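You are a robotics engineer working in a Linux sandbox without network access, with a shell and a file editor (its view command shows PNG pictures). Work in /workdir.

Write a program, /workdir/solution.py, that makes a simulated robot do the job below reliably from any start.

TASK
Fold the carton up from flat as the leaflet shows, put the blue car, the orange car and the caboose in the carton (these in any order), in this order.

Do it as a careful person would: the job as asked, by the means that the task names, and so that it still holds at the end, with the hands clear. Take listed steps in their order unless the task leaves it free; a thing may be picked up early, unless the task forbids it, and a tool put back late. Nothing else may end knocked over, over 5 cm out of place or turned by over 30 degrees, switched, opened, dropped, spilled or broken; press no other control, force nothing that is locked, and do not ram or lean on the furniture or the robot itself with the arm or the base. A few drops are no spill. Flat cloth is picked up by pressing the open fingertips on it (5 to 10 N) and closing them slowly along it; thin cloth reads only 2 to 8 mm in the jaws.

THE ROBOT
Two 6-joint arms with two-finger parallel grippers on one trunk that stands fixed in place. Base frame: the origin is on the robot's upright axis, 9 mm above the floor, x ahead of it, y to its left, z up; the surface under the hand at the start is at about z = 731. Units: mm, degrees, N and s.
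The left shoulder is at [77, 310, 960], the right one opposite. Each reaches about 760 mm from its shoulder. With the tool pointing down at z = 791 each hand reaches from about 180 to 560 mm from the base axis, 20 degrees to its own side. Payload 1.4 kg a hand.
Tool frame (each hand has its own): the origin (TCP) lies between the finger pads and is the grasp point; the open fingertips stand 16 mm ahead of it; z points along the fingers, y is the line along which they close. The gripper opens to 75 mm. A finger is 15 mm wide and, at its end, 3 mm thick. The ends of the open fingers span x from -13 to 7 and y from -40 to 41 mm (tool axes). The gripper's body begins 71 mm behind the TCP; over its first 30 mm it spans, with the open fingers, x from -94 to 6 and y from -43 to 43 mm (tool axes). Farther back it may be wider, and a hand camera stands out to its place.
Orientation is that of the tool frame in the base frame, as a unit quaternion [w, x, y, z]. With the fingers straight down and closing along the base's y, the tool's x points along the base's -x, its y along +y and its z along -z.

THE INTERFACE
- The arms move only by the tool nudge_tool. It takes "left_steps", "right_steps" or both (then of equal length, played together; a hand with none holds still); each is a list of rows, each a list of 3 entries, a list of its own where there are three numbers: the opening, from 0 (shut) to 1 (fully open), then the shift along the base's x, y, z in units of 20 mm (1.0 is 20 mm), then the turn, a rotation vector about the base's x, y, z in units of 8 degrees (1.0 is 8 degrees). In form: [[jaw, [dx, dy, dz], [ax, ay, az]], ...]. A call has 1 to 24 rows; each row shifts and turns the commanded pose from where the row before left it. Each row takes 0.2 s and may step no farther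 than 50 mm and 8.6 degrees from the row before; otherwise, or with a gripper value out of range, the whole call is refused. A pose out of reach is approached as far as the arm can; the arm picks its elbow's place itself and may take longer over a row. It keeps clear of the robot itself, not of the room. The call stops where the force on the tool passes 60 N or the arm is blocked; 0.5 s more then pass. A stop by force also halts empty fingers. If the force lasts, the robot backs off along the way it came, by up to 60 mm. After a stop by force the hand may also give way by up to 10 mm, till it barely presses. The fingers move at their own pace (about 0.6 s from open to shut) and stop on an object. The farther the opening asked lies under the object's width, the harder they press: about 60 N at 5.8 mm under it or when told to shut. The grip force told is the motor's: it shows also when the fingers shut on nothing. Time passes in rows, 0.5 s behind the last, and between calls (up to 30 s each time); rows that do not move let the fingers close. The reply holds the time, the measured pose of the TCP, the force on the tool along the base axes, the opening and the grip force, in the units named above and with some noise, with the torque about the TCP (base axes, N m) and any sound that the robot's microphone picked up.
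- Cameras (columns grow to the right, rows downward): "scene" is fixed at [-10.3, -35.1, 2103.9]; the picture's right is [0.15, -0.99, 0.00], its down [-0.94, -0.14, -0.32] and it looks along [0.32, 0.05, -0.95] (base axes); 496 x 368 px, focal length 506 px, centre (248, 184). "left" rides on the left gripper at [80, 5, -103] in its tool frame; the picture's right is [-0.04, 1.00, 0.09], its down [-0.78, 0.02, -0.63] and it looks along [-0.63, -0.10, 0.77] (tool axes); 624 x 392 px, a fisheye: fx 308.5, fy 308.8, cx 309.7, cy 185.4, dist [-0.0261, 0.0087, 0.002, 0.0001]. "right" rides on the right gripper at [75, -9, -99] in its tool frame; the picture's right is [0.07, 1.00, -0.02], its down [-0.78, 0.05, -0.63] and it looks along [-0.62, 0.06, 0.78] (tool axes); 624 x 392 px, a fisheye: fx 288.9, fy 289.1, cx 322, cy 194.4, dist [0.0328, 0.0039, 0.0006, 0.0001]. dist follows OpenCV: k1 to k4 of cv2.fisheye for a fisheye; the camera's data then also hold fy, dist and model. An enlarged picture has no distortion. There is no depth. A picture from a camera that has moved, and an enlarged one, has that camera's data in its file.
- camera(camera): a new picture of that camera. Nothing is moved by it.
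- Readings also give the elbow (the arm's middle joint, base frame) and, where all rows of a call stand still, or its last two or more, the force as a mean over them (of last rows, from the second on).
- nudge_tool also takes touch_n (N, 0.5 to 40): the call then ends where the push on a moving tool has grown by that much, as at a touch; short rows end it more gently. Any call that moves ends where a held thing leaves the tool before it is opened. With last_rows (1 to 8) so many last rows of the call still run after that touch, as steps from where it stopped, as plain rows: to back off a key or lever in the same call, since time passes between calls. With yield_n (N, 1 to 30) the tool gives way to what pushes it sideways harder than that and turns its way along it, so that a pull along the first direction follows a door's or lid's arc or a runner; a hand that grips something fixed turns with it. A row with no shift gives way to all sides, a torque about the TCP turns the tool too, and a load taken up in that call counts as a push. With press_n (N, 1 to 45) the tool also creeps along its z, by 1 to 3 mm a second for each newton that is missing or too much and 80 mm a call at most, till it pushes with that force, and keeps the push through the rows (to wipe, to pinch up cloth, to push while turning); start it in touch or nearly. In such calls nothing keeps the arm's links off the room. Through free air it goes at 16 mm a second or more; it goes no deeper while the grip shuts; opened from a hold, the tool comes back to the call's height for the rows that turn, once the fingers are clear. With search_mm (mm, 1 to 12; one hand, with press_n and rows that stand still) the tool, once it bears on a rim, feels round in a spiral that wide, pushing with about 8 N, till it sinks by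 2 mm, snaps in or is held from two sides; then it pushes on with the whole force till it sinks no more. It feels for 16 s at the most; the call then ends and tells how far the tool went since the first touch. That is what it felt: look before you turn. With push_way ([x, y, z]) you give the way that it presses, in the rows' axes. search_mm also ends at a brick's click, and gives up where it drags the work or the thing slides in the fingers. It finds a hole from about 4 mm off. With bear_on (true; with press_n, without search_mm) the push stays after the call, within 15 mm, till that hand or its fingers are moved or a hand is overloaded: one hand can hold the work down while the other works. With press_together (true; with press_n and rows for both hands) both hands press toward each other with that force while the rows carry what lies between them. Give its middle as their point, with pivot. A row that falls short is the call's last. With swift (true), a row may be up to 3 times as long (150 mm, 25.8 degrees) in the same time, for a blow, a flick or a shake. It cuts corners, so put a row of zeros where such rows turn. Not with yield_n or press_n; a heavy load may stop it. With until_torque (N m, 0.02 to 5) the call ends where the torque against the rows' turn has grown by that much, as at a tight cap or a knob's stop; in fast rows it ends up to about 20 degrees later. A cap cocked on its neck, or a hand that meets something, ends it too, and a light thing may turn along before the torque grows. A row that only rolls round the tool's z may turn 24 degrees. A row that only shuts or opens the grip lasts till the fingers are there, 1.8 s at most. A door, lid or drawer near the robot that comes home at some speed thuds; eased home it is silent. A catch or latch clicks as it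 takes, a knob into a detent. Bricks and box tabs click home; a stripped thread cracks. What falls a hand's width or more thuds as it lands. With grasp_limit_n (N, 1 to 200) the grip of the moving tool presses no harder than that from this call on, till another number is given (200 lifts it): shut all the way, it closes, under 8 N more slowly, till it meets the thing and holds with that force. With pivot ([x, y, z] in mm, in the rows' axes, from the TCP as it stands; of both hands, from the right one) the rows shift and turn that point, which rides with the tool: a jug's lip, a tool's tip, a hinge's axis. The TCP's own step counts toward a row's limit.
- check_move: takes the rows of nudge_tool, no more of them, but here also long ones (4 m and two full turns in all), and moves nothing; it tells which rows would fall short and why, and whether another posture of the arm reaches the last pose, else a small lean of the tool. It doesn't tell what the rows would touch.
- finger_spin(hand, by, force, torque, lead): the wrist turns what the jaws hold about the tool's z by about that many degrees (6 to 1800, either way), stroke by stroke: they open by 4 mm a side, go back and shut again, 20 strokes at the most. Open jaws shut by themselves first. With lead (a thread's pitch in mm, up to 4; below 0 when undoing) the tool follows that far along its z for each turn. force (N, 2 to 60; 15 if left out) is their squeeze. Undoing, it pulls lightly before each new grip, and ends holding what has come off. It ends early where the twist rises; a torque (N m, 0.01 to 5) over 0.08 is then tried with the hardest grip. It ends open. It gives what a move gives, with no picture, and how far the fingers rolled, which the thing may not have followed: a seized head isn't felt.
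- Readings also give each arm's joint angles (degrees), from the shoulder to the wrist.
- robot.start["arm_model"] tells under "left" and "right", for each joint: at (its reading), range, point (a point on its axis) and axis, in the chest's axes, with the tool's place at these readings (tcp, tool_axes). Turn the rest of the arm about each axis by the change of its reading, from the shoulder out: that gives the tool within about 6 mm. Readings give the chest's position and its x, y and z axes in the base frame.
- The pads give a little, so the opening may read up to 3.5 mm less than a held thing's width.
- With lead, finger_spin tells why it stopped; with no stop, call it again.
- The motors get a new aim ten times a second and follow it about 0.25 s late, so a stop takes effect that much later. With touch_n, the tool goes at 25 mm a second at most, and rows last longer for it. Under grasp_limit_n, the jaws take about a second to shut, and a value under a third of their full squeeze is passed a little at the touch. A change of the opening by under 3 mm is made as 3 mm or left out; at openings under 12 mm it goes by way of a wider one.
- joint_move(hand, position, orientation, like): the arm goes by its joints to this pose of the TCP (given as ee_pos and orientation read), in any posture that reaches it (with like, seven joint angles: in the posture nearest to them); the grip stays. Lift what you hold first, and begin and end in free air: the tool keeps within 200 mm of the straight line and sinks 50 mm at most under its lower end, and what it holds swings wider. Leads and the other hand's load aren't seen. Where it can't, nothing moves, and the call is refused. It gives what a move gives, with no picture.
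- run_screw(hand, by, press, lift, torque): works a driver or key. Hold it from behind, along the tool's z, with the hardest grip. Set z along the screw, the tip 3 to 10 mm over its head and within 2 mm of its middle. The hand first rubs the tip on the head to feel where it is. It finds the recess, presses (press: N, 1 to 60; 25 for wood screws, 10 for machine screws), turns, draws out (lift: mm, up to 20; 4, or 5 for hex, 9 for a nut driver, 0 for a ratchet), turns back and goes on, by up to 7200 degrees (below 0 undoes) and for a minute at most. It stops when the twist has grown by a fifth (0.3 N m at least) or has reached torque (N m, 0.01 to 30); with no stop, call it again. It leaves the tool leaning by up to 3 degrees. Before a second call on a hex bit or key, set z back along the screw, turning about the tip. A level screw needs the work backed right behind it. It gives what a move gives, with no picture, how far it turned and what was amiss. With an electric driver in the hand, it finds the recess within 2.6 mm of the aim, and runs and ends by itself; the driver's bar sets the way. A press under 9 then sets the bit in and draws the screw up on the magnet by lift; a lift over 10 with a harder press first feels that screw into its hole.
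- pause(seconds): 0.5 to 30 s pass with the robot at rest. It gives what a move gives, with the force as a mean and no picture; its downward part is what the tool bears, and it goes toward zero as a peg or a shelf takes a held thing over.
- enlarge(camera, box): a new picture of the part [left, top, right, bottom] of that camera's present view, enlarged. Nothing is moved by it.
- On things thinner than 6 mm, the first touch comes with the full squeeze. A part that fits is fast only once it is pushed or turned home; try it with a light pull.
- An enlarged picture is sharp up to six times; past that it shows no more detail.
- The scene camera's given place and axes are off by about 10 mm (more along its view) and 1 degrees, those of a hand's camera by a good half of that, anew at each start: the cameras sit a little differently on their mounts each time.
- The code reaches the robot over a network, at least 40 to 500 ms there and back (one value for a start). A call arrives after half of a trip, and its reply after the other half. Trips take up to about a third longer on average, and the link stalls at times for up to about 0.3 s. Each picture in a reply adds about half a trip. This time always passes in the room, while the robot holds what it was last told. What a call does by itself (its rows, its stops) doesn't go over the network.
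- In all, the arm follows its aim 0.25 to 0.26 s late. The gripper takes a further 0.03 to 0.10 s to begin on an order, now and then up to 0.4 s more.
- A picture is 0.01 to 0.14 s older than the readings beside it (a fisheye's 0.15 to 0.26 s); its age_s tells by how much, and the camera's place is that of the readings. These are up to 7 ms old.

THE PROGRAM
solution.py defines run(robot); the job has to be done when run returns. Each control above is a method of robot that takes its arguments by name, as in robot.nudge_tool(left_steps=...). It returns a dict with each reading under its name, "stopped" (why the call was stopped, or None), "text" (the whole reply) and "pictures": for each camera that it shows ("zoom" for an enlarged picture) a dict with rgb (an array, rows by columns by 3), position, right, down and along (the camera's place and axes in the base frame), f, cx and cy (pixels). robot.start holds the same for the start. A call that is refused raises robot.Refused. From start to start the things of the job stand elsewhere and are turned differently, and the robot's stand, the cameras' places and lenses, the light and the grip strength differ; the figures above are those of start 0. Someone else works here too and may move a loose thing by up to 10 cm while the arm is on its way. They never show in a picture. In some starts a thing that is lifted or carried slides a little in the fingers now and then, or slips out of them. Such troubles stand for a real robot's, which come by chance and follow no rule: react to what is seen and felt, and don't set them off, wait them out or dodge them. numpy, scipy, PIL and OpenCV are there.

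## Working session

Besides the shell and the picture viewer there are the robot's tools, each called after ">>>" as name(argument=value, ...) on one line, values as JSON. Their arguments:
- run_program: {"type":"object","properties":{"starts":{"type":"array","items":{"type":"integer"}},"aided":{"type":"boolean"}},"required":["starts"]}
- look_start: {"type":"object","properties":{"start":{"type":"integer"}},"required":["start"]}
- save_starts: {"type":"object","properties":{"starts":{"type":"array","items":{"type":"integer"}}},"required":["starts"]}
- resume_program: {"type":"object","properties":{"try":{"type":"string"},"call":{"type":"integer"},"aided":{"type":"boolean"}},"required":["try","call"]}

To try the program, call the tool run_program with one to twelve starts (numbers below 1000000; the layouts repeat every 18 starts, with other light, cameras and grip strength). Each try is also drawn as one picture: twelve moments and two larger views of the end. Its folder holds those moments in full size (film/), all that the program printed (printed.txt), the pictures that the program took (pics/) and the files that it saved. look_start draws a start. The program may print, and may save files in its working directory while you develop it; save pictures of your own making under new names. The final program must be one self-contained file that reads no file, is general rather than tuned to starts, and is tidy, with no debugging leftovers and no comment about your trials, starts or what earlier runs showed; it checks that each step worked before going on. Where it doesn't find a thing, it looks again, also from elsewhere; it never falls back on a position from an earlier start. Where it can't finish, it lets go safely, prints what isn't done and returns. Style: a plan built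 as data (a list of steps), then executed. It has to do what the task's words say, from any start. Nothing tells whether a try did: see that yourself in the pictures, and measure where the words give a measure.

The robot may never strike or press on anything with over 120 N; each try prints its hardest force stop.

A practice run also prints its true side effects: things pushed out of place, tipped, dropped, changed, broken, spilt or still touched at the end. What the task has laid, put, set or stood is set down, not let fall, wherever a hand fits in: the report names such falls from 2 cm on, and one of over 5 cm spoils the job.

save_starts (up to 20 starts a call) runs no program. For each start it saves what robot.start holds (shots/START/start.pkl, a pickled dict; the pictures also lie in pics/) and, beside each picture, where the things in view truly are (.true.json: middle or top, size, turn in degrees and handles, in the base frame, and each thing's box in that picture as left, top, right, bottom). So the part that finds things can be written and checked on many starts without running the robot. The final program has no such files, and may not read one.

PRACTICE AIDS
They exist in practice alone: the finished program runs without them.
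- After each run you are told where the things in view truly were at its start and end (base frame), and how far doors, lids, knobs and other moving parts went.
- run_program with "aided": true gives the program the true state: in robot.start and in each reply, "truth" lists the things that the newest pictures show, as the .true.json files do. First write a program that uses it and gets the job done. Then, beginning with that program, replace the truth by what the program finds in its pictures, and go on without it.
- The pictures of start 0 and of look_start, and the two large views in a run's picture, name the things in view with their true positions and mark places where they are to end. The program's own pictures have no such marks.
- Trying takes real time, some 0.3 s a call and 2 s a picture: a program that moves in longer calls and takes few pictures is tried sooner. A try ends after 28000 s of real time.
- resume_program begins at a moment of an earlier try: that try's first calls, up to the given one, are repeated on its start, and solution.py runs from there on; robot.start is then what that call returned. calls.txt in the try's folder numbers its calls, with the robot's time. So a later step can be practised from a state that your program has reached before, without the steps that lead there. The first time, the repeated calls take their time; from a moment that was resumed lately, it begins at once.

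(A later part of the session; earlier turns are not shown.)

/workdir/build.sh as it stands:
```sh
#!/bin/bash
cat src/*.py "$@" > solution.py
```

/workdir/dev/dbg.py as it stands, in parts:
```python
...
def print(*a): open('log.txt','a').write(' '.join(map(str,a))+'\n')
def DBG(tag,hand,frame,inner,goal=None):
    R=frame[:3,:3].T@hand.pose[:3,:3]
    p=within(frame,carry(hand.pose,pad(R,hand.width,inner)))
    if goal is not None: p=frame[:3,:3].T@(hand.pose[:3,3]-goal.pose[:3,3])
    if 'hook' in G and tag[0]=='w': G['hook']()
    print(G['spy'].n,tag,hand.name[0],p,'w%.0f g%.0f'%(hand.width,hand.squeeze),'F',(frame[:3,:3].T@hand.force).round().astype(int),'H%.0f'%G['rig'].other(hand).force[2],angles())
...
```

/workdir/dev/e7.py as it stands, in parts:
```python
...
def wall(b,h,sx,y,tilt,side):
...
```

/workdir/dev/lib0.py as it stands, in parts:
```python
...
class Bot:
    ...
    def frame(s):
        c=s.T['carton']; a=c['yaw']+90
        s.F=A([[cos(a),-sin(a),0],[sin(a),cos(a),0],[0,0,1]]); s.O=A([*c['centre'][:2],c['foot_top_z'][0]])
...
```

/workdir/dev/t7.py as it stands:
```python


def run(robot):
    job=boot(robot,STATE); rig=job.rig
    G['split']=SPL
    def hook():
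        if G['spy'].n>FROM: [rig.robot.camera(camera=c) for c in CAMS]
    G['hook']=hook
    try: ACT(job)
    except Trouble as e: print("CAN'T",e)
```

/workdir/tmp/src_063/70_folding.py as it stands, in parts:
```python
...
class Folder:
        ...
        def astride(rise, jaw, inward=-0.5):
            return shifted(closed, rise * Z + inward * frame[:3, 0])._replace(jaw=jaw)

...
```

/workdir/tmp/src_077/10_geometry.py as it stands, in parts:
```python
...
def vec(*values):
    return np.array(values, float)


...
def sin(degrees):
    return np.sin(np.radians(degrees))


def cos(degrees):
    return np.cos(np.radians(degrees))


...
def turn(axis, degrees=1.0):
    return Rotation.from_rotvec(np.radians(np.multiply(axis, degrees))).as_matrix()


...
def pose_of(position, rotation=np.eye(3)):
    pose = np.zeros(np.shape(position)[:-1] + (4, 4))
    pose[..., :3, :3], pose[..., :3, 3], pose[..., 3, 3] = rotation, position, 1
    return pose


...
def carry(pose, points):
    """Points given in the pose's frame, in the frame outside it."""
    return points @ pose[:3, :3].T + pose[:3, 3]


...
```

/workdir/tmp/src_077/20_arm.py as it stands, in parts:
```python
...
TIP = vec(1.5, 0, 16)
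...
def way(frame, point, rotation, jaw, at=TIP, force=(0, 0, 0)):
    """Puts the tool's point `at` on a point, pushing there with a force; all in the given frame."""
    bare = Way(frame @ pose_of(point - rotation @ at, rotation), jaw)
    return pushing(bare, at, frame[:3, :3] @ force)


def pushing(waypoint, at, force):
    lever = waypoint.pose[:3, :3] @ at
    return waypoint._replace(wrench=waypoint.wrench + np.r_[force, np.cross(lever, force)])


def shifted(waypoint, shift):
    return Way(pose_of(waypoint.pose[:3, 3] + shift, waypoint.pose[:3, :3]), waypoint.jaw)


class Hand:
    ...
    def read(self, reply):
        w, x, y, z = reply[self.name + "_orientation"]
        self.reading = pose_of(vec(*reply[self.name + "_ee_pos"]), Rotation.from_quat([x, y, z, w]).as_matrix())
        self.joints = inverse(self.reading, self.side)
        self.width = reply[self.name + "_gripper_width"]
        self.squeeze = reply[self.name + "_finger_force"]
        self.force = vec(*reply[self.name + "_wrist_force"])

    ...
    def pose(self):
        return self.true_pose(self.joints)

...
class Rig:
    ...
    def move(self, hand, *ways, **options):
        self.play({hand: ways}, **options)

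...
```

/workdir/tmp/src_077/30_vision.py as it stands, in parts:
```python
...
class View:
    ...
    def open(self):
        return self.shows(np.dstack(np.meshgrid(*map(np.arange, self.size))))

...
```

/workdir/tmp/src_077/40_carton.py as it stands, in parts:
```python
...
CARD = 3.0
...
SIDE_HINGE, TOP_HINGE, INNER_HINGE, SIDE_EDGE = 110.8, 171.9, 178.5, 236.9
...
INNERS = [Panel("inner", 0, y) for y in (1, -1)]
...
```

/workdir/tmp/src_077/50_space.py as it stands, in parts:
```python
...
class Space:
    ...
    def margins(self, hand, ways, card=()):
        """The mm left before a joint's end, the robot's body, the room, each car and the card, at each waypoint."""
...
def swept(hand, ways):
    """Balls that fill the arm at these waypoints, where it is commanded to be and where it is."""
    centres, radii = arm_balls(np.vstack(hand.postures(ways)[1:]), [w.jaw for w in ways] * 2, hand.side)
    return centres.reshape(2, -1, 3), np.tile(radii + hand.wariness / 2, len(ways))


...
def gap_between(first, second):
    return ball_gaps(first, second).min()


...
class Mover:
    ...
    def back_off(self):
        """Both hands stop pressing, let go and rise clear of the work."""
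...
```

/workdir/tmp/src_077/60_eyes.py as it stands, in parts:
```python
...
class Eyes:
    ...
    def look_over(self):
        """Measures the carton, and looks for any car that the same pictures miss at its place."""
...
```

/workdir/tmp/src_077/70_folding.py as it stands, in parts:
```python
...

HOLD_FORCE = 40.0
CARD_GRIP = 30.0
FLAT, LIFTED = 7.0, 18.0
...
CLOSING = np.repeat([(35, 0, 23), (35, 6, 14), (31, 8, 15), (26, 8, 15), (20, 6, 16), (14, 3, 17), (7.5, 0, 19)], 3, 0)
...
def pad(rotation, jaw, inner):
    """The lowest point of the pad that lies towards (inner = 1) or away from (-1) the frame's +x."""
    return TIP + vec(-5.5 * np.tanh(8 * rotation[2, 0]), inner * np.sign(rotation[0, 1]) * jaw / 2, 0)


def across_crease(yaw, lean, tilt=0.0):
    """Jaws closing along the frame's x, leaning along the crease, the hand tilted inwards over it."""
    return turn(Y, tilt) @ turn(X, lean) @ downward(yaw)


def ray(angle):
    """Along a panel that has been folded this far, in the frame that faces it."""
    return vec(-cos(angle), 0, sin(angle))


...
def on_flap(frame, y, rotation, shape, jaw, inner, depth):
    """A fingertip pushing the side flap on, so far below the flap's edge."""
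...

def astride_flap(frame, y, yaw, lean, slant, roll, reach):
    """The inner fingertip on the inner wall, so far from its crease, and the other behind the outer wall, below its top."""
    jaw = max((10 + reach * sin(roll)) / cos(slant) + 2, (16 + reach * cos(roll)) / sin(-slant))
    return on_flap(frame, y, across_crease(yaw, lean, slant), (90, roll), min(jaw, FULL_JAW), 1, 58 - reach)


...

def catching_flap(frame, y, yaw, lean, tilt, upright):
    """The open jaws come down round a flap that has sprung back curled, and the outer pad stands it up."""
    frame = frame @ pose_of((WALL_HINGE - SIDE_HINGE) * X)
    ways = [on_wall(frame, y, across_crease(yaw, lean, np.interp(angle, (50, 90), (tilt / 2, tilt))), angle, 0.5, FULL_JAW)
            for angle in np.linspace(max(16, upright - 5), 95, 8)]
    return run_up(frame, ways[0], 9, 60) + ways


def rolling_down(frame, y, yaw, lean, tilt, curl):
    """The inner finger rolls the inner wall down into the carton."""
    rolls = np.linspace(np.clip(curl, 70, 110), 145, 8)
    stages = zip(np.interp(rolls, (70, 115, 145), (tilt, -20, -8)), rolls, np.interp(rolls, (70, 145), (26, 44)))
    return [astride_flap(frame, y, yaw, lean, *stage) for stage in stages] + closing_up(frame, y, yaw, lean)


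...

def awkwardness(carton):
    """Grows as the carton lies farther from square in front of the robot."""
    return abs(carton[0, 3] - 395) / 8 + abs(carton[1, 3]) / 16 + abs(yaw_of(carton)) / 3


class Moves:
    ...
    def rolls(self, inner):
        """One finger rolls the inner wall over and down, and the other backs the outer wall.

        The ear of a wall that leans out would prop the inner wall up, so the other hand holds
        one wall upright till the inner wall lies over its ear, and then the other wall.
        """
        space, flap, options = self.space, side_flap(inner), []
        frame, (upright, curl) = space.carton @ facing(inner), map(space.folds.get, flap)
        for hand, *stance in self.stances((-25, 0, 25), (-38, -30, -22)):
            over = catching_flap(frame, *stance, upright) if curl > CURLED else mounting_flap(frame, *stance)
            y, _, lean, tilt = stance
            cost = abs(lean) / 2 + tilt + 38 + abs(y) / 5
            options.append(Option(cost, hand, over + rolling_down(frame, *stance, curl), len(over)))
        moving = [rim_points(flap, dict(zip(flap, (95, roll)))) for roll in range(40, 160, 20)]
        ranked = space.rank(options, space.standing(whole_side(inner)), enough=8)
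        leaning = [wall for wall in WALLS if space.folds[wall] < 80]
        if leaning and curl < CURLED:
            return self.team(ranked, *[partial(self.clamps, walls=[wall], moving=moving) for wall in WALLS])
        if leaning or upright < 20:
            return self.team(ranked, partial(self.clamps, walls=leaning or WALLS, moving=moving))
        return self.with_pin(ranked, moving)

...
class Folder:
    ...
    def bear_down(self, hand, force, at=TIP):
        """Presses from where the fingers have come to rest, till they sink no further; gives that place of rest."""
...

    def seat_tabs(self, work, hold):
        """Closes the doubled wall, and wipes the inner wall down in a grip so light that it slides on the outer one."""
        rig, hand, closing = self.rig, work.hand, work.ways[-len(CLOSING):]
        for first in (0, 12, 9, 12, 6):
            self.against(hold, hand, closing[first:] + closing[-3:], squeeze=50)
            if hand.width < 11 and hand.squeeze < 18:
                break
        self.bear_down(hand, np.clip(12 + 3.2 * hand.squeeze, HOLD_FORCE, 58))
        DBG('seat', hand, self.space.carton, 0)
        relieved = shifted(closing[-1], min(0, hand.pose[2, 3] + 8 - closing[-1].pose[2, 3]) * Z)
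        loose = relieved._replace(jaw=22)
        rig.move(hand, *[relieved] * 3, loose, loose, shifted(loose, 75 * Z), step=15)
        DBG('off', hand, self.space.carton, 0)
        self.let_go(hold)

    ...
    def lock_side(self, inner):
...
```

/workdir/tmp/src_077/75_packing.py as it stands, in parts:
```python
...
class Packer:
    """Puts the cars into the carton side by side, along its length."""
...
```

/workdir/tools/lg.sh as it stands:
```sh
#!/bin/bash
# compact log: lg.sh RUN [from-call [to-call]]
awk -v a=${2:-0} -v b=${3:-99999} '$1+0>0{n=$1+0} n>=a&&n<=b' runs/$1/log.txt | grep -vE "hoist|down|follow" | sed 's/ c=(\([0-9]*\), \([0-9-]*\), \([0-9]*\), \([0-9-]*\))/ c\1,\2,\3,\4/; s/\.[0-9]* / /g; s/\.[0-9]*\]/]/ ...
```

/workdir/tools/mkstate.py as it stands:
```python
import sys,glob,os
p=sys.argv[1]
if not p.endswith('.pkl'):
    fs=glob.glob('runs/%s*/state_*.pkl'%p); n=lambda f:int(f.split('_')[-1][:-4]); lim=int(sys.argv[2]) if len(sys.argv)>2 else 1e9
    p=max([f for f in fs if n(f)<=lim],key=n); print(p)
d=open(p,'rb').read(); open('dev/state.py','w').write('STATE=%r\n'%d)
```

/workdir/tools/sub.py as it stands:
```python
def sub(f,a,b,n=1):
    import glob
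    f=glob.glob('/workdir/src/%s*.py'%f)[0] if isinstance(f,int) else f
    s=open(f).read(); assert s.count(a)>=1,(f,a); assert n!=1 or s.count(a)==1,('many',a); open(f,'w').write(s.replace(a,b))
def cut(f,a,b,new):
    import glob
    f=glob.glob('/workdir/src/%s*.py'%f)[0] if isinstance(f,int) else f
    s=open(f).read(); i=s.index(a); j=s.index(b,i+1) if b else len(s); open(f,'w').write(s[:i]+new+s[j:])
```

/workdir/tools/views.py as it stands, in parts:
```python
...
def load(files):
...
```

```bash
cd /workdir
cat > tmp/e.py <<'E'
exec(open('tools/sub.py').read())
cut(70,'def astride_flap(','def catching_flap(','''def astride(frame, y, yaw, lean, slant, jaw, height, behind=0.0, force=(0, 0, 0)):
    """The jaws round the top of a side wall, with the outer fingertip at this height and so far behind the wall."""
    rotation = across_crease(yaw, lean, slant)
    return way(frame, vec(-SIDE_HINGE - 0.5 - behind, y, height), rotation, jaw, pad(rotation, jaw, -1), force)


def over_the_ears(frame, y, yaw, lean, tilt, spare=0.0):
    """The inner fingertip holds the inner wall just above the ears; with no opening to spare, the other keeps the outer wall up."""
    height = np.interp(tilt, (-38, -22), (50, 54)) + spare * sin(tilt)
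    return astride(frame, y, yaw, lean, tilt, 42 + spare, height, spare * cos(tilt), (3, 0, -3))


def mounting_flap(frame, y, yaw, lean, tilt):
    """The inner finger ploughs the outer wall upright and rides over its top onto the inner wall; the other comes down behind."""
    rotation, crease = across_crease(yaw, lean, tilt / 2), vec(-SIDE_HINGE, y, CARD / 2)
    ways = [way(frame, crease + 52 * ray(angle) + 4.5 * ray(angle - 90), rotation, 14, pad(rotation, 14, 1), push * ray(angle + 90))
            for angle, push in ((18, 0), (28, 4), (38, 5), (48, 5), (58, 4))]
    outside = shifted(ways[0], -75 * frame[:3, 0] + 10 * Z)
    ways += [on_flap(frame, y, rotation, shape, jaw, 1, depth) for *shape, jaw, depth in (
        (68, 46, 14, 58), (80, 50, 14, 47), (90, 54, 40, 37), (90, 56, 75, 35))]
    return [shifted(outside, 45 * Z), outside, *ways, *[over_the_ears(frame, y, yaw, lean, tilt, spare) for spare in (33, 22, 11, 0)]]


''')
cut(70,'def rolling_down(','def awkwardness(','''def rolling_down(frame, y, yaw, lean, tilt):
    """The inner finger rolls the inner wall down into the carton."""
    stages = [((tilt - 14) / 2, 46, 41, 1, (2, 0, -3)), (-14, 46, 33, 3, (1, 0, -3)), (-8, 39, 26, 4, (0, 0, -3))]
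    return [over_the_ears(frame, y, yaw, lean, tilt)] + [astride(frame, y, yaw, lean, *stage) for stage in stages]


def closing_up(frame, y, yaw, lean):
    """The jaws close the doubled wall; rocking back on its top as they do so lifts the tabs over the floor."""
    return [astride(frame, y, yaw, lean, slant, jaw, height, 45 * sin(slant)) for jaw, slant, height in CLOSING]


''')
sub(70,'over + rolling_down(frame, *stance, curl), len(over)))','over + rolling_down(frame, *stance) + closing_up(frame, *stance[:3]), len(over)))')
E
cat > tmp/q.py <<'E'
exec(open('tools/env.py').read())
import sys
if len(sys.argv)>1: exec(open(sys.argv[1]).read()); W=mounting_flap(np.eye(4),0,90,0,-20)[2:]+rolling_down(np.eye(4),0,90,0,-20,40)[:12]
else: W=mounting_flap(np.eye(4),0,90,0,-30)[2:]+rolling_down(np.eye(4),0,90,0,-30)+closing_up(np.eye(4),0,90,0)[:4]
for w in W:
    R=w.pose[:3,:3]; print('in',carry(w.pose,pad(R,w.jaw,1))[[0,2]].round(),'out',carry(w.pose,pad(R,w.jaw,-1))[[0,2]].round(),'jaw %.0f'%w.jaw,w.wrench[[0,2]])
E
python3 tmp/e.py; python3 tmp/q.py tmp/src_074/70_folding.py; echo; python3 tmp/q.py; ls runs/077_start24/state* runs/074_start20/state* | tr '\n' ' ' | sed 's/runs.07._start//g'
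```

```text
in [-162.   13.] out [-175.    9.] jaw 14 [0. 0.]
in [-159.   22.] out [-172.   17.] jaw 14 [1.9 3.5]
in [-155.   30.] out [-168.   25.] jaw 14 [3.1 3.9]
in [-148.   38.] out [-161.   34.] jaw 14 [3.1 2.6]
in [-145.   61.] out [-158.   57.] jaw 14 [ 2.4 -0.5]
in [-120.   79.] out [-133.   74.] jaw 14 [ 2.4 -1.2]
in [-90.  84.] out [-103.   79.] jaw 14 [ 2.3 -1.9]
in [-89.  83.] out [-126.   69.] jaw 40 [ 2.3 -2. ]
in [-88.  82.] out [-146.   61.] jaw 62 [ 2.3 -2. ]
in [-87.  81.] out [-145.   59.] jaw 62 [ 2.2 -2.2]
in [-84.  78.] out [-133.   60.] jaw 53 [ 2.1 -2.5]
in [-79.  74.] out [-126.   56.] jaw 51 [ 1.6 -2.7]
in [-75.  68.] out [-119.   52.] jaw 48 [ 1.2 -3. ]
in [-72.  61.] out [-117.   45.] jaw 48 [ 0.7 -3.1]
in [-71.  53.] out [-116.   37.] jaw 48 [ 0.2 -3.2]
in [-71.  45.] out [-116.   31.] jaw 47 [-0.3 -3.2]
in [-74.  37.] out [-115.   27.] jaw 43 [-0.8 -3.1]
in [-78.  29.] out [-115.   24.] jaw 38 [-0.8 -1.4]
in [-76.  23.] out [-111.   23.] jaw 35 [0. 0.]
in [-76.  23.] out [-111.   23.] jaw 35 [0. 0.]
in [-76.  23.] out [-111.   23.] jaw 35 [0. 0.]
in [-81.  10.] out [-116.   14.] jaw 35 [0. 0.]

in [-162.   13.] out [-175.   10.] jaw 14 [0. 0.]
in [-159.   22.] out [-172.   18.] jaw 14 [1.9 3.5]
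in [-155.   30.] out [-168.   26.] jaw 14 [3.1 3.9]
in [-149.   37.] out [-162.   34.] jaw 14 [3.7 3.3]
in [-142.   43.] out [-156.   40.] jaw 14 [3.4 2.1]
in [-138.   65.] out [-152.   61.] jaw 14 [ 2.4 -0.7]
in [-116.   77.] out [-130.   73.] jaw 14 [ 2.4 -1.3]
in [-93.  82.] out [-132.   71.] jaw 40 [ 2.3 -1.9]
in [-91.  82.] out [-163.   63.] jaw 75 [ 2.3 -1.9]
in [-75.  73.] out [-140.   36.] jaw 75 [ 3. -3.]
in [-75.  73.] out [-130.   41.] jaw 64 [ 3. -3.]
in [-75.  73.] out [-121.   46.] jaw 53 [ 3. -3.]
in [-75.  73.] out [-111.   52.] jaw 42 [ 3. -3.]
in [-75.  73.] out [-111.   52.] jaw 42 [ 3. -3.]
in [-70.  58.] out [-112.   41.] jaw 46 [ 2. -3.]
in [-70.  44.] out [-114.   33.] jaw 46 [ 1. -3.]
in [-77.  31.] out [-115.   26.] jaw 39 [ 0. -3.]
in [-76.  23.] out [-111.   23.] jaw 35 [0. 0.]
in [-76.  23.] out [-111.   23.] jaw 35 [0. 0.]
in [-76.  23.] out [-111.   23.] jaw 35 [0. 0.]
in [-81.  10.] out [-116.   14.] jaw 35 [0. 0.]
20/state_118.pkl 20/state_147.pkl 20/state_163.pkl 20/state_185.pkl 20/state_209.pkl 20/state_251.pkl 20/state_277.pkl 20/state_294.pkl 20/state_323.pkl 20/state_346.pkl 20/state_373.pkl 20/state_389.pkl 20/state_415.pkl 20/state_456.pkl 20/state_471.pkl 20/state_502.pkl 20/state_526.pkl 20/state_553.pkl 20/state_569.pkl 20/state_610.pkl 20/state_628.pkl 20/state_65.pkl 20/state_654.pkl 20/state_685.pkl 20/state_719.pkl 20/state_760.pkl 20/state_82.pkl 20/state_99.pkl 24/state_109.pkl 24/state_132.pkl 24/state_149.pkl 24/state_169.pkl 24/state_188.pkl 24/state_210.pkl 24/state_235.pkl 24/state_258.pkl 24/state_274.pkl 24/state_299.pkl 24/state_320.pkl 24/state_343.pkl 24/state_370.pkl 24/state_396.pkl 24/state_453.pkl 24/state_490.pkl 24/state_509.pkl 24/state_546.pkl 24/state_578.pkl 24/state_595.pkl 24/state_602.pkl 24/state_73.pkl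 24/state_91.pkl 
```

```bash
cd /workdir && cat > dev/p.py <<'E'
SPL=2; FROM=9999; CAMS=()
def ACT(job):
    for p in INNERS:
        try: job.folder.lock_side(p)
        except Trouble as e: print('TROUBLE',e); job.mover.back_off()
        job.eyes.look_over()


E
python3 tools/mkstate.py runs/077_start24/state_396.pkl; ./build.sh dev/dbg.py dev/state.py dev/p.py dev/t7.py
```

```text
(no output)
```

>>> resume_program(try="077_start24", call=396, aided=true)

```text
start 24: the program ran to its end; ended at 1114 s after 126 calls; force stops 0; side effects: none; picture: runs/078_start24/film.png
truly, at the start (base frame, mm): carton middle [317.0, 74.0, 758.0], turned -93.0 degrees; blue car middle [414.0, -189.0, 781.0], turned -164.0 degrees; carton inside top [321.0, 74.0, 759.0], turned -93.0 degrees; orange car middle [340.0, -328.0, 778.0], turned 137.0 degrees; caboose middle [287.0, 415.0, 781.0], turned -91.0 degrees; carton right wall top middle [309.0, -101.0, 758.0], turned to 0.0 degrees (shut 90.0, open 0.0); carton right outer wall middle [310.0, -67.0, 758.0], turned to 0.0 degrees (shut 90.0, open 0.0); carton right inner wall middle [307.0, -135.0, 758.0], turned to 0.0 degrees (shut 90.0, open 0.0); carton right front ear middle [199.0, -65.0, 758.0], turned to 0.0 degrees (shut 90.0, open 0.0); carton left outer wall middle [323.0, 215.0, 758.0], turned to 0.0 degrees (shut 90.0, open 0.0); carton left wall top middle [325.0, 249.0, 758.0], turned to 0.0 degrees (shut 90.0, open 0.0); carton left front ear middle [213.0, 223.0, 758.0], turned to 0.0 degrees (shut 90.0, open 0.0); carton right back ear middle [421.0, -76.0, 758.0], turned to 0.0 degrees (shut 90.0, open 0.0); stock box kit board middle [317.0, 74.0, 752.0], turned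 -93.0 degrees; carton left inner wall middle [326.0, 282.0, 758.0], turned to 0.0 degrees (shut 90.0, open 0.0); carton front wall middle [205.0, 79.0, 758.0], turned to 0.0 degrees (shut 90.0, open 0.0)
truly, at the end (base frame, mm): carton middle [365.0, 62.0, 758.0], turned -107.0 degrees; blue car middle [470.0, -173.0, 777.0], turned -163.0 degrees; carton inside top [369.0, 61.0, 759.0], turned -107.0 degrees; orange car middle [340.0, -328.0, 778.0], turned 137.0 degrees; caboose middle [287.0, 415.0, 781.0], turned -91.0 degrees; carton right wall top middle [334.0, -41.0, 819.0], turned to 78.6 degrees (shut 90.0, open 0.0); carton right inner wall middle [335.0, -37.0, 790.0], turned to 100.6 degrees (shut 90.0, open 0.0); carton right outer wall middle [333.0, -44.0, 788.0], turned to 89.6 degrees (shut 90.0, open 0.0); carton right front ear middle [289.0, -27.0, 790.0], turned to 89.6 degrees (shut 90.0, open 0.0); carton left inner wall middle [402.0, 185.0, 816.0], turned to 62.6 degrees (shut 90.0, open 0.0); carton left wall top middle [410.0, 212.0, 802.0], turned to 53.6 degrees (shut 90.0, open 0.0); carton left front ear middle [352.0, 184.0, 790.0], turned to 81.2 degrees (shut 90.0, open 0.0); carton front wall middle [284.0, 87.0, 788.0], turned to 84.7 degrees (shut 90.0, open 0.0); carton back wall middle [443.0, 39.0, 788.0], turned to 90.2 degrees (shut 90.0, open 0.0); carton left outer wall middle [404.0, 190.0, 778.0], turned to 41.4 degrees (shut 90.0, open 0.0); stock box kit board middle [317.0, 74.0, 752.0], turned -93.0 degrees
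truly, parts that move: carton right wall top turns from 90 (shut) to 0 (open) degrees: 0 at the start, 0 to 99.8 on the way, 78.6 at the end; carton right outer wall turns from 90 (shut) to 0 (open) degrees: 0 at the start, 0 to 90.4 on the way, 89.6 at the end; carton right inner wall turns from 90 (shut) to 0 (open) degrees: 0 at the start, 0 to 110.6 on the way, 100.6 at the end; carton right front ear turns from 90 (shut) to 0 (open) degrees: 0 at the start, -5.1 to 95.6 on the way, 89.6 at the end; carton left outer wall turns from 90 (shut) to 0 (open) degrees: 0 at the start, 0 to 90.4 on the way, 41.4 at the end; carton left wall top turns from 90 (shut) to 0 (open) degrees: 0 at the start, 0 to 99.8 on the way, 53.6 at the end; carton left front ear turns from 90 (shut) to 0 (open) degrees: 0 at the start, -5.1 to 90.4 on the way, 81.2 at the end; carton right back ear turns from 90 (shut) to 0 (open) degrees: 0 at the start, -0.9 to 97.9 on the way, 89.7 at the end
```

```bash
cd /workdir && tools/lg.sh 078_start24
```

```text
404 hover r sh0 [-0 -0 0] [-0 0 0]
408 hold r [ 3 -6 -3] w9 g19 F [-2 1 21] H1 bw=58 fw=88 lbe=82 lfe=82 low=28 lwt=39 rbe=82 rfe=82 row=28 rwt=42 c369,64,758,-
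412 hover l sh0 [0 0 2] [-0 0 0]
415 under l [-2 1 -2] w13 g0 F [ 7 3 -2] H21 lfe=84 liw=2 low=38 lwt=54
416 w2 l [-2 -7 -0] w13 g0 F [ 3 2 -4] H22 lfe=86 low=54 lwt=46
417 w4 l [-1 -7 -0] w13 g0 F [ 7 3 -3] H23 lfe=88 liw=1 low=69
418 w6 l [ 0 -1 -4] w13 g0 F [ 1 1 -4] H22 lbe=92 lfe=89 low=80 c370,64,758,-107
419 w8 l [-0 -4 0] w75 g0 F [-5 0 1] H22 lbe=103 liw=3 low=83 lwt=60
420 w10 l [-0 -2 0] w65 g0 F [-3 2 3] H23 lbe=120 lfe=90 liw=5 low=90 lwt=67
421 w12 l [-0 -2 -2] w44 g0 F [7 6 0] H21 lbe=124 lwt=71
426 hover r sh0 [6 4 3] [ 0 0 -0]
430 hold r [ 1 -2 -1] w11 g26 F [-1 -3 15] H1 bw=91 fw=84 lbe=90 lwt=68 rbe=87 rfe=79 row=27 c368,59,758,-108
431 w2 l [ 0 -4 -0] w46 g0 F [8 3 1] H16 liw=10 lwt=87 rbe=88
432 w4 l [-0 -6 1] w38 g0 F [1 0 4] H18 fw=86 liw=32 lwt=99
433 w2 l [-1 -3 3] w33 g0 F [-6 1 7] H19 liw=44 lwt=100
434 w4 l [-2 -6 3] w36 g0 F [0 0 6] H18 liw=51
435 w6 l [-2 -5 3] w36 g0 F [-1 0 6] H19 liw=52
436 w8 l [-2 -7 1] w31 g0 F [-6 0 5] H17 liw=58 lwt=99
437 w10 l [-2 -7 1] w26 g3 F [ 2 -1 4] H18 fw=85 liw=71 lwt=91
438 w12 l [-2 -8 1] w27 g4 F [-5 1 5] H17 
 ! 439 stopped in row 2 (left hand): the held thing left the tool; the commanded pose is now the measured one
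440 w14 l [-2 -4 1] w20 g1 F [-8 0 2] H23 fw=84 liw=97 low=89 lwt=73
441 w16 l [-1 -3 -0] w14 g3 F [-2 -3 0] H22 liw=104 low=90 lwt=71 c368,59,758,-107
 ! 442 stopped in row 2 (left hand): the held thing left the tool; the commanded pose is now the measured one
443 w18 l [-2 -4 -0] w14 g2 F [ 7 -3 0] H24 
444 w20 l [-1 -3 -2 ] w9 g14 F [ 9 -4 -5] H24 liw=112 lwt=68
445 w22 l [-1 -3 -2 ] w9 g14 F [ 9 -4 -4] H24 
446 w24 l [-1 -3 -2 ] w9 g14 F [ 8 -3 -4] H24 
447 seat l [ -5 103 7 ] w9 g15 F [-5 -2 40] H23 liw=110 lwt=70
448 off l [ 2 106 87] w22 g0 F [ 0 0 -3] H22 bw=92 lfe=83 liw=60 low=53 lwt=52
456 match 2 sh0.88
456 t984 r187 c21 LOOK 79 78 83 86 79 82 27 51 109 43 err 1 1 2 -64 1 0 -1 1 -1 4 | -1 -1 0
460 hover l sh0 [-2 -3 2] [-0 0 -0]
463 hold l [ 2 -0 -1] w9 g18 F [-6 1 21] H2 fw=89 lbe=85 lfe=87 row=17
467 hover r sh0 [-1 1 -0] [ 0 -0 -0]
470 under r [-3 -5 -0] w14 g0 F [-4 -6 3] H23 rfe=80 riw=5 row=18 rwt=70
471 w2 r [-3 -2 1] w14 g0 F [ 1 -5 -1] H21 rfe=86 riw=3 row=36 rwt=53
472 w4 r [-3 -0 0] w14 g0 F [ 0 -3 0] H21 fw=90 lfe=88 rfe=88 riw=2 row=56 rwt=46
473 w6 r [ 1 0 -0] w14 g0 F [-4 -6 1] H20 rbe=85 rfe=89 row=74 rwt=47 c367,60,758,-108
474 w8 r [ 1 3 -1] w75 g0 F [6 3 0] H22 rbe=88 riw=5 row=79 rwt=68
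475 w10 r [ 0 -0 -0] w65 g0 F [ 0 -1 3] H22 rbe=97 rfe=90 riw=6 row=84 rwt=71
476 w12 r [ 1 1 -0] w45 g0 F [-3 -3 0] H21 rbe=98 riw=5 row=87 rwt=68
481 hover l sh0 [-0 2 1] [-0 0 -0]
484 hold l [-4 1 -7] w9 g6 F [ 3 1 21] H3 bw=90 fw=83 lbe=87 lfe=82 liw=62 low=42 lwt=53 rbe=90 rfe=89 riw=6 row=86 rwt=69 c3
485 w2 r [1 4 2] w46 g0 F [-4 -5 3] H22 bw=87 lbe=86 rfe=95 riw=8 row=90 rwt=80
486 w4 r [0 5 3] w39 g0 F [-1 -1 7] H21 bw=89 rfe=92 riw=33 rwt=100
487 w2 r [-0 4 3] w35 g1 F [-4 -6 5] H19 liw=63 riw=42
488 w4 r [-1 7 9] w35 g0 F [-3 -4 15] H21 bw=90 lbe=87 rfe=90 riw=49 rwt=99
489 w6 r [-1 7 10 ] w35 g0 F [-2 -5 15] H21 
490 w8 r [-1 7 9] w30 g2 F [-4 -4 14] H20 lwt=54 riw=54
491 w10 r [-1 7 8] w26 g5 F [ 4 5 15] H21 riw=59
492 w12 r [-1 7 8] w26 g4 F [ 5 5 15] H21 
493 w14 r [-2 7 7] w21 g7 F [-2 -4 12] H21 riw=79 rwt=85
494 w16 r [-2 6 6] w15 g13 F [ 4 2 11] H21 riw=97 row=89 rwt=75
495 w18 r [-2 6 6] w15 g12 F [ 4 2 11] H20 rwt=74
496 w20 r [-1 5 4] w9 g28 F [-1 -2 7] H21 lbe=88 riw=110 row=90 rwt=70
497 w22 r [-1 5 4] w9 g28 F [-2 -3 7] H19 
498 w24 r [-1 5 4] w9 g28 F [-1 -3 7] H21 
499 w2 r [-2 0 7] w20 g0 F [-4 -6 11] H21 riw=109 rwt=69
500 w4 r [-2 3 3] w14 g0 F [2 6 8] H20 
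501 w6 r [-2 3 3] w14 g0 F [4 5 9] H21 
502 w8 r [-2 4 1] w9 g35 F [6 8 4] H21 riw=110 rwt=70
503 w10 r [-2 4 1] w9 g35 F [7 7 3] H20 
504 w12 r [-2 4 1] w9 g35 F [6 7 3] H20 
505 w2 r [-3 -2 10] w26 g0 F [-3 -5 15] H21 riw=109
506 w4 r [-2 0 7] w19 g0 F [ 2 3 13] H20 low=41 rwt=69
507 w6 r [-2 0 7] w19 g0 F [ 3 3 13] H22 
508 w8 r [-2 4 4 ] w15 g1 F [0 4 5] H22 
509 w10 r [-2 4 2 ] w9 g13 F [5 8 4] H21 riw=111
510 w12 r [-2 4 2 ] w9 g13 F [5 7 4] H21 
511 w14 r [-2 4 2 ] w9 g13 F [5 6 4] H20 
512 w15 r [-2 4 2 ] w9 g13 F [4 8 3] H21 riw=110 rwt=70
513 seat r [ 23 -109 8] w9 g13 F [-5 1 36] H21 riw=103 rwt=78
514 off r [ 26 -107 86] w22 g0 F [ 1 1 -3] H21 riw=101 rwt=79
522 t1114 r398 c31 LOOK 85 90 81 87 90 90 90 41 116 179 err 0 1 3 -2 0 0 0 0 0 0 | 0 0 0
```

```bash
cd /workdir && cat > tmp/e.py <<'E'
exec(open('tools/sub.py').read())
sub(70,'''        self.bear_down(hand, np.clip(12 + 3.2 * hand.squeeze, HOLD_FORCE, 58))
        DBG('seat', hand, self.space.carton, 0)
''','''        self.wipe_down(hand)
''')
sub(70,'''    def seat_tabs(self, work, hold):''','''    def wipe_down(self, hand):
        """Pushes the shut jaws down a wall; rocking them in its plane, where there is room, keeps the pads from sticking."""
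        rest, other = self.bear_down(hand, WIPE_FORCE), self.rig.other(hand)
        DBG('seat', hand, self.space.carton, 0)

        def rocked(angle):
            return pushing(rest._replace(pose=rest.pose @ pose_of(np.zeros(3), turn(Y, angle))), TIP, -WIPE_FORCE * Z)

        def room(waypoint):
            return min(self.space.margins(hand, [waypoint]).min(), gap_between(swept(hand, [waypoint]), swept(other, [other.goal])))

        self.rig.move(hand, *[max(rocked(-8), rocked(8), key=room), rocked(0)] * 2, swing=2.5)
        DBG('rock', hand, self.space.carton, 0)

    def seat_tabs(self, work, hold):''')
sub(70,'HOLD_FORCE = 40.0\n','HOLD_FORCE, WIPE_FORCE = 40.0, 48.0\n')
E
python3 tmp/e.py; sed -i 's/SPL=2/SPL=99/' dev/p.py;  ./build.sh dev/dbg.py dev/state.py dev/p.py dev/t7.py
```

```text
(no output)
```

>>> resume_program(try="077_start24", call=396, aided=true)

```text
start 24: the program ran to its end; ended at 1042 s after 74 calls; force stops 0; side effects: none; picture: runs/079_start24/film.png
truly, at the start (base frame, mm): carton middle [317.0, 74.0, 758.0], turned -93.0 degrees; blue car middle [414.0, -189.0, 781.0], turned -164.0 degrees; carton inside top [321.0, 74.0, 759.0], turned -93.0 degrees; orange car middle [340.0, -328.0, 778.0], turned 137.0 degrees; caboose middle [287.0, 415.0, 781.0], turned -91.0 degrees; carton right wall top middle [309.0, -101.0, 758.0], turned to 0.0 degrees (shut 90.0, open 0.0); carton right outer wall middle [310.0, -67.0, 758.0], turned to 0.0 degrees (shut 90.0, open 0.0); carton right inner wall middle [307.0, -135.0, 758.0], turned to 0.0 degrees (shut 90.0, open 0.0); carton right front ear middle [199.0, -65.0, 758.0], turned to 0.0 degrees (shut 90.0, open 0.0); carton left outer wall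 middle [323.0, 215.0, 758.0], turned to 0.0 degrees (shut 90.0, open 0.0); carton left wall top middle [325.0, 249.0, 758.0], turned to 0.0 degrees (shut 90.0, open 0.0); carton left front ear middle [213.0, 223.0, 758.0], turned to 0.0 degrees (shut 90.0, open 0.0); carton right back ear middle [421.0, -76.0, 758.0], turned to 0.0 degrees (shut 90.0, open 0.0); stock box kit board middle [317.0, 74.0, 752.0], turned -93.0 degrees; carton left inner wall middle [326.0, 282.0, 758.0], turned to 0.0 degrees (shut 90.0, open 0.0); carton front wall middle [205.0, 79.0, 758.0], turned to 0.0 degrees (shut 90.0, open 0.0)
truly, at the end (base frame, mm): carton middle [373.0, 65.0, 758.0], turned -106.0 degrees; blue car middle [415.0, -189.0, 781.0], turned -163.0 degrees; carton inside top [377.0, 64.0, 759.0], turned -106.0 degrees; orange car middle [340.0, -328.0, 778.0], turned 137.0 degrees; caboose middle [287.0, 415.0, 781.0], turned -91.0 degrees; carton right wall top middle [344.0, -39.0, 819.0], turned to 85.4 degrees (shut 90.0, open 0.0); carton right outer wall middle [343.0, -42.0, 788.0], turned to 89.6 degrees (shut 90.0, open 0.0); carton right inner wall middle [345.0, -35.0, 789.0], turned to 93.9 degrees (shut 90.0, open 0.0); carton left wall top middle [402.0, 169.0, 819.0], turned to 83.2 degrees (shut 90.0, open 0.0); carton back wall middle [452.0, 43.0, 788.0], turned to 88.9 degrees (shut 90.0, open 0.0); carton front wall middle [294.0, 87.0, 788.0], turned to 88.9 degrees (shut 90.0, open 0.0); stock box kit board middle [317.0, 74.0, 752.0], turned -93.0 degrees; carton left front ear middle [359.0, 181.0, 788.0], turned to 89.7 degrees (shut 90.0, open 0.0); carton left inner wall middle [401.0, 165.0, 789.0], turned to 96.1 degrees (shut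 90.0, open 0.0); carton left outer wall middle [403.0, 172.0, 788.0], turned to 89.6 degrees (shut 90.0, open 0.0); carton left back ear middle [445.0, 157.0, 788.0], turned to 89.7 degrees (shut 90.0, open 0.0)
truly, parts that move: carton right wall top turns from 90 (shut) to 0 (open) degrees: 0 at the start, 0 to 100 on the way, 85.4 at the end; carton right outer wall turns from 90 (shut) to 0 (open) degrees: 0 at the start, 0 to 90.4 on the way, 89.6 at the end; carton right inner wall turns from 90 (shut) to 0 (open) degrees: 0 at the start, 0 to 112.8 on the way, 93.9 at the end; carton right front ear turns from 90 (shut) to 0 (open) degrees: 0 at the start, 0 to 90 on the way, 89.7 at the end; carton left outer wall turns from 90 (shut) to 0 (open) degrees: 0 at the start, 0 to 90.6 on the way, 89.6 at the end; carton left wall top turns from 90 (shut) to 0 (open) degrees: 0 at the start, 0 to 99.7 on the way, 83.2 at the end; carton left front ear turns from 90 (shut) to 0 (open) degrees: 0 at the start, 0 to 92.4 on the way, 89.7 at the end; carton right back ear turns from 90 (shut) to 0 (open) degrees: 0 at the start, 0 to 90 on the way, 89.7 at the end
```

```bash
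cd /workdir && tools/lg.sh 079_start24 | grep -v hover
```

```text
407 hold r [ 3 -3 -2] w8 g5 F [ 0 3 17] H1 bw=58 fw=86 lbe=82 lfe=81 low=31 lwt=39 rbe=82 rfe=80 row=31 rwt=42 c371,64,758,-1
414 under l [-0 3 0] w15 g0 F [ 6 2 -2] H16 lfe=82 liw=2 low=39 lwt=52
415 w12 l [1 0 0] w44 g0 F [2 3 0] H16 lbe=123 lfe=92 liw=5 low=91 lwt=70 c372,63,758,-107
424 hold r [ 0 -3 -2] w9 g16 F [ 2 2 20] H-0 bw=90 fw=84 lbe=90 lfe=90 low=90 rbe=81 rfe=79 row=13 c371,62,758,-107
425 w4 l [ 1 -2 6 ] w39 g0 F [-3 1 7] H19 fw=86 liw=32 lwt=100 rbe=82 row=16
427 w24 l [-0 -0 -0 ] w9 g12 F [ 7 -2 -3] H18 liw=112 lwt=68 row=18
 ! 428 heard: click, click
428 seat l [ -2 107 9] w9 g13 F [-2 -1 29] H18 liw=99 lwt=81
429 rock l [ -1 107 7] w9 g14 F [-3 -2 31] H18 liw=97 lwt=83 rbe=83
430 off l [ 2 109 89] w22 g0 F [ 1 0 -5] H18 liw=96 row=19 c372,62,758,-107
438 t964 r131 c10 LOOK 87 90 90 90 79 83 21 90 179 43 err 0 1 0 0 0 0 -1 0 0 3 | 1 2 -1
445 hold l [-0 -0 -1] w6 g0 F [ 0 -1 18] H0 
452 under r [ 2 -2 -1] w14 g0 F [-3 -4 3] H-5 fw=86 rbe=82 riw=4 row=22 rwt=63 c365,72,789,-107
454 w12 r [ 4 0 -2] w46 g0 F [-5 -4 1] H18 fw=87 rbe=89 rfe=89 riw=6 row=86 rwt=72
455 w4 r [4 6 1] w38 g0 F [-1 -4 6] H18 rbe=90 rfe=90 riw=35 row=90 rwt=100
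457 w24 r [ 5 4 -4] w9 g19 F [ 4 7 -2] H18 riw=113 rwt=67 c369,68,758,-106
458 w12 r [ 5 4 -3] w9 g12 F [ 4 8 -1] H19 riw=111 rwt=69
 ! 459 heard: click, click
460 seat r [ 5 -111 -5] w10 g14 F [-2 3 38] H17 fw=89 riw=95 rwt=86
461 rock r [ 8 -110 -8] w9 g12 F [ 7 5 35] H18 riw=94 rwt=87 c372,67,758,-105
462 off r [ 5 -112 68] w22 g0 F [ 0 1 -4] H20 rwt=85
470 t1041 r247 c13 LOOK 89 89 90 90 90 90 90 90 179 179 err 0 1 0 0 0 0 0 0 0 0 | -1 2 0
```

```bash
cd /workdir; awk '$1+0>0{n=$1+0} n>=559' runs/077_start19/log.txt | cut -c1-150; tools/lg.sh 077_start21 163 183; sed -n '370,372p' runs/077_start22/calls.txt | cut -c1-300; ls runs/077_start22/view_3[5-7]*
```

```text
559 match 2 sh0.81
559 t1288 r1859 c406 LOOK 89 89 90 90 90 90 90 90 179 179 err 0 1 0 0 0 0 0 0 0 0 | -2 1 0
== blue car inf sb0
563 hover l sh0.88 [-1.   1.1 -0.2] [-0.2  0.5 -0. ]
564 grip l [ 1.9 -1.1  0.9] w2 g34 F [5 0 1] H-3 c=(363, 215, 757, -89)
565 haul l [ 1.7 -0.4 -3. ] w2 g34 F [-2 -1  2] H-2 fw=90 c=(382, 194, 758, -112)
573 match 2 sh0.88
573 t1338 r1910 c419 LOOK 90 89 90 90 90 90 90 90 179 179 err 0 1 0 0 0 0 0 0 0 0 | 1 3 1
581 located bl[-1 3 1 y0 r90 L+0]
587 follow bl[1 3 1 y0 r90 L+0] 1.02 of 144 -2 0 0
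589 at car l [-2.3 -2.7  7.5] w72 g0 F [0 1 3] H-1 
590 grip l [-3.2 -2.5  5. ] w34 g14 F [0 0 1] H-1 
595 hover l sh0.98 [-1.   2.1  0.1] [ 0.4 -0.2  0.1]
598 near l [ 1.2 -1.2 15.2] w34 g14 F [-1 -1  2] H-1 
599 low l [ 2.3 -1.3  2.6] w34 g15 F [-5  0  9] H0 
600 up l [ 5.3 -1.2 -1. ] w43 g0 F [ 0  0 -3] H0 
607 match 1 sh0.80
607 t1399 r1960 c426 LOOK 90 89 90 90 90 90 90 90 179 179 err 0 0 0 0 0 0 0 0 0 0 | 1 3 1 bl(34 5 20 t89)[-2 0 1 y0 r90 L+0]
== caboose 0 sb0
615 located ca[3 -2 -2 y0 r0 L-2]
619 follow ca[5 -2 -2 y-1 r0 L-2] 0.58 of 247 1 0 0
623 at car l [ 0.1 -0.8  4.8] w66 g0 F [0 2 3] H-1 
624 grip l [-0.1 -2.1  4. ] w37 g15 F [-4 -1  2] H-1 
629 hover l sh0.92 [-0.6  2.5 -0.4] [0.2 0.  0.4]
632 near l [-1.7  0.1 11.8] w37 g15 F [ 0 -1  1] H-1 
633 low l [-0.9  8.4  2.4] w37 g15 F [-1  0 15] H-1 
634 up l [ 3.2  3.9 -2.8] w46 g0 F [ 5 -1  0] H-1 fw=89
641 follow ca[1 1 -2 y2 r0 L-2] 0.08 of 306 3 2 0
641 t1462 r2005 c429 LOOK 89 89 90 90 90 90 90 90 179 179 err 0 0 0 0 0 0 0 0 0 0 | -1 1 1 bl(34 5 20 t89)[3 0 1 y0 r90 L+0] ca(-49 8 30 t0)[1 -1 -2 y
== orange car 15 sb0
649 located or[-3 -2 -2 y-2 r0 L+0]
653 follow or[1 -3 -2 y0 r0 L+0] 0.69 of 237 5 -1 0
656 at car r [ 1.  -2.4  5.2] w66 g0 F [0 1 3] H-4 
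657 grip r [ 0.7 -2.1  4.5] w35 g10 F [ 0 -1  0] H-2 
663 hover r sh0.91 [-0.1 -2.9  0.7] [ 0.1 -0.1 -0.1]
667 near r [-1.6 -0.2 13.9] w35 g15 F [-1 -1  3] H-3 
668 low r [ 1.7 10.7  4.8] w35 g15 F [ 1 -2  8] H-2 
669 up r [-0.3  2.9 -1.6] w44 g0 F [1 4 1] H-2 
676 match 1 sh0.79
676 follow ca[-9 -15 7 y4 r0 L-2] 0.03 of 256 -5 -17 0
684 located ca[-2 1 0 y0 r90 L+0]
684 t1536 r2063 c436 LOOK 89 89 90 90 90 90 90 90 179 179 err 0 0 0 0 0 0 0 0 0 0 | 0 2 1 bl(38 4 20 t89)[3 0 1 y0 r90 L+0] ca(-47 16 21 t88)[-6 1 7 y
END 688 1544.8
163 t326 r305 c55 LOOK 71 16 -1 0 -1 0 0 0 0 0 err 0 0 0 1 -1 0 0 0 1 0 | -1 0 0
== wall 1 0 20 sb0
167 hover l sh0 [-1 2 1] [-0 0 0]
171 close l [-135 1 -12] w63 g8 F [ 3 -1 35] H2 
172 tilt l [-117 0 18] w60 g21 F [ 7 -9 58] H3 bw=55
 ! 173 stopped in row 1 (left hand): the force on the tool passed its limit at 69 N (the readings are from after the stop); t
While trying to raise the front and the back wall: stopped in row 1 (left hand): the force on the tool passed its limit at 69
183 t369 r350 c63 LOOK 71 24 -1 0 -1 0 0 0 0 0 err 0 0 0 1 0 0 1 0 1 -2 | -1 1 0
== wall 1 0 20 sb0
370 780.2 s check_move
371 780.3 s check_move
372 780.4 s check_move
runs/077_start22/view_350.pkl
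runs/077_start22/view_360.pkl
runs/077_start22/view_362.pkl
runs/077_start22/view_366.pkl
```

```bash
cd /workdir && cat > tools/cars.py <<'E'
# when did the cars move?  cars.py RUN...
import sys,glob,pickle,numpy as np
for r in sys.argv[1:]:
    last={}; out=[]
    for f in sorted(glob.glob('runs/%s/view_*.pkl'%r),key=lambda f:int(f[:-4].split('_')[-1])):
        v=pickle.load(open(f,'rb'))
        for n in('blue car','orange car','caboose'):
            if n in v['T']:
                t=v['T'][n]; p=np.r_[t['centre'],t['tilt']/3]
                if n in last and np.abs(p-last[n]).max()>6 and not any(v['loads']) and v['carton'] is not None and np.hypot(*(p[:2]-v['carton'][:2,3]))>100: out.append('%d:%s%s'%(v['n'],n[:2],[int(x) for x in (p-last[n])*(1,1,1,3)]))
                last[n]=p
    print(r,*out)
E
python3 tools/cars.py 077_start{22,21,19,23,24,27} 078_start24 074_start{35,20,33,29,21}
```

```text
077_start22 235:bl[4, -5, -89, -2]
077_start21 441:ca[1, 10, 1, 18] 459:ca[1, 27, -9, 70]
077_start19 331:bl[50, 91, -7, 89] 354:bl[-8, 9, 0, 0]
077_start23
077_start24
077_start27 479:bl[6, -46, -8, 89]
078_start24 481:bl[55, 16, -4, 5]
074_start35
074_start20 161:bl[9, 4, 0, 0] 183:bl[8, 2, 0, 0] 292:bl[7, 3, 0, 0]
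074_start33 138:ca[-2, 14, 0, 0]
074_start29 606:or[-9, -48, -11, 96]
074_start21
```

```bash
cd /workdir && tools/lg.sh 077_start19 307 333; grep found runs/077_start19/log.txt; python3 - <<'E'
import glob,pickle
for f in sorted(glob.glob('runs/077_start19/view_*.pkl')):
    v=pickle.load(open(f,'rb'))
    if 285<v['n']<360: t=v['T']['blue car']; print(v['n'],v['cam'],v['tag'],t['centre'],t['yaw'],t['tilt'],v['cars'].get('blue car',[[[0]*4]*4])[0][0][3].__round__(),v['cars'].get('blue car',[[[0]*4]*4])[0][1][3].__round__(),v['T']['carton']['centre'],[h[1][:3,3].round() for h in v['hands']])
E
```

```text
307 t645 r796 c136 LOOK 74 56 81 80 80 79 0 34 37 0 err 0 1 0 0 0 0 0 3 -3 0 | -1 0 0
== outer 0 -1 12 sb0
311 hover l sh0 [-0 0 1] [0 0 0]
314 hold l [-8 -0 -3] w6 g4 F [-3 2 20] H1 bw=88 lbe=82 low=30 c402,111,757,-77
318 hover r sh0 [ 2 1 -0] [ 0 -0 -0]
321 under r [0 0 4] w75 g1 F [-5 -3 2] H-3 row=2 c410,114,777,-78
325 w27 r [ 4 1 -0] w30 g0 F [ 1 2 -3] H20 bw=86 rbe=82 riw=1 row=40 rwt=27
333 t708 r886 c145 LOOK 70 72 81 80 80 80 40 25 37 27 err 0 0 0 0 0 0 1 3 -2 -1 | 0 0 1
== inner 0 -1 10 sb0
63 found ca[1 -2 -2 y0 r0 L-3] bl[-1 3 -1 y0 r0 L+0] or[-3 -5 -2 y0 r0 L+0]
292 left None [362.0, -189.0, 780.0] -115.0 0 363 -190 [408.0, 119.0, 757.0] [array([358., 339., 835.]), array([337.,  39., 773.])]
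305 left look [359.0, -195.0, 780.0] -115.0 0 363 -190 [408.0, 113.0, 757.0] [array([328., 247., 920.]), array([457., -87., 894.])]
307 right look [359.0, -195.0, 780.0] -115.0 0 363 -190 [408.0, 113.0, 757.0] [array([328., 247., 920.]), array([460., -86., 892.])]
311 left None [359.0, -195.0, 780.0] -115.0 0 363 -190 [408.0, 113.0, 757.0] [array([484., 194., 856.]), array([460., -85., 892.])]
318 right None [359.0, -195.0, 780.0] -115.0 0 363 -190 [402.0, 111.0, 757.0] [array([463., 187., 772.]), array([ 467., -110.,  835.])]
331 left look [409.0, -104.0, 773.0] -114.0 89 363 -190 [406.0, 115.0, 757.0] [array([296., 238., 935.]), array([415., -29., 961.])]
333 right look [409.0, -104.0, 773.0] -114.0 89 363 -190 [406.0, 115.0, 757.0] [array([296., 238., 935.]), array([415., -30., 961.])]
337 left None [409.0, -104.0, 773.0] -114.0 89 363 -190 [406.0, 115.0, 757.0] [array([301., 153., 852.]), array([415., -30., 961.])]
345 right None [409.0, -104.0, 773.0] -114.0 89 363 -190 [407.0, 115.0, 757.0] [array([308., 166., 773.]), array([ 461., -131.,  846.])]
354 left None [401.0, -95.0, 773.0] -104.0 89 363 -190 [392.0, 178.0, 757.0] [array([471., 213., 858.]), array([432.,  -3., 832.])]
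```

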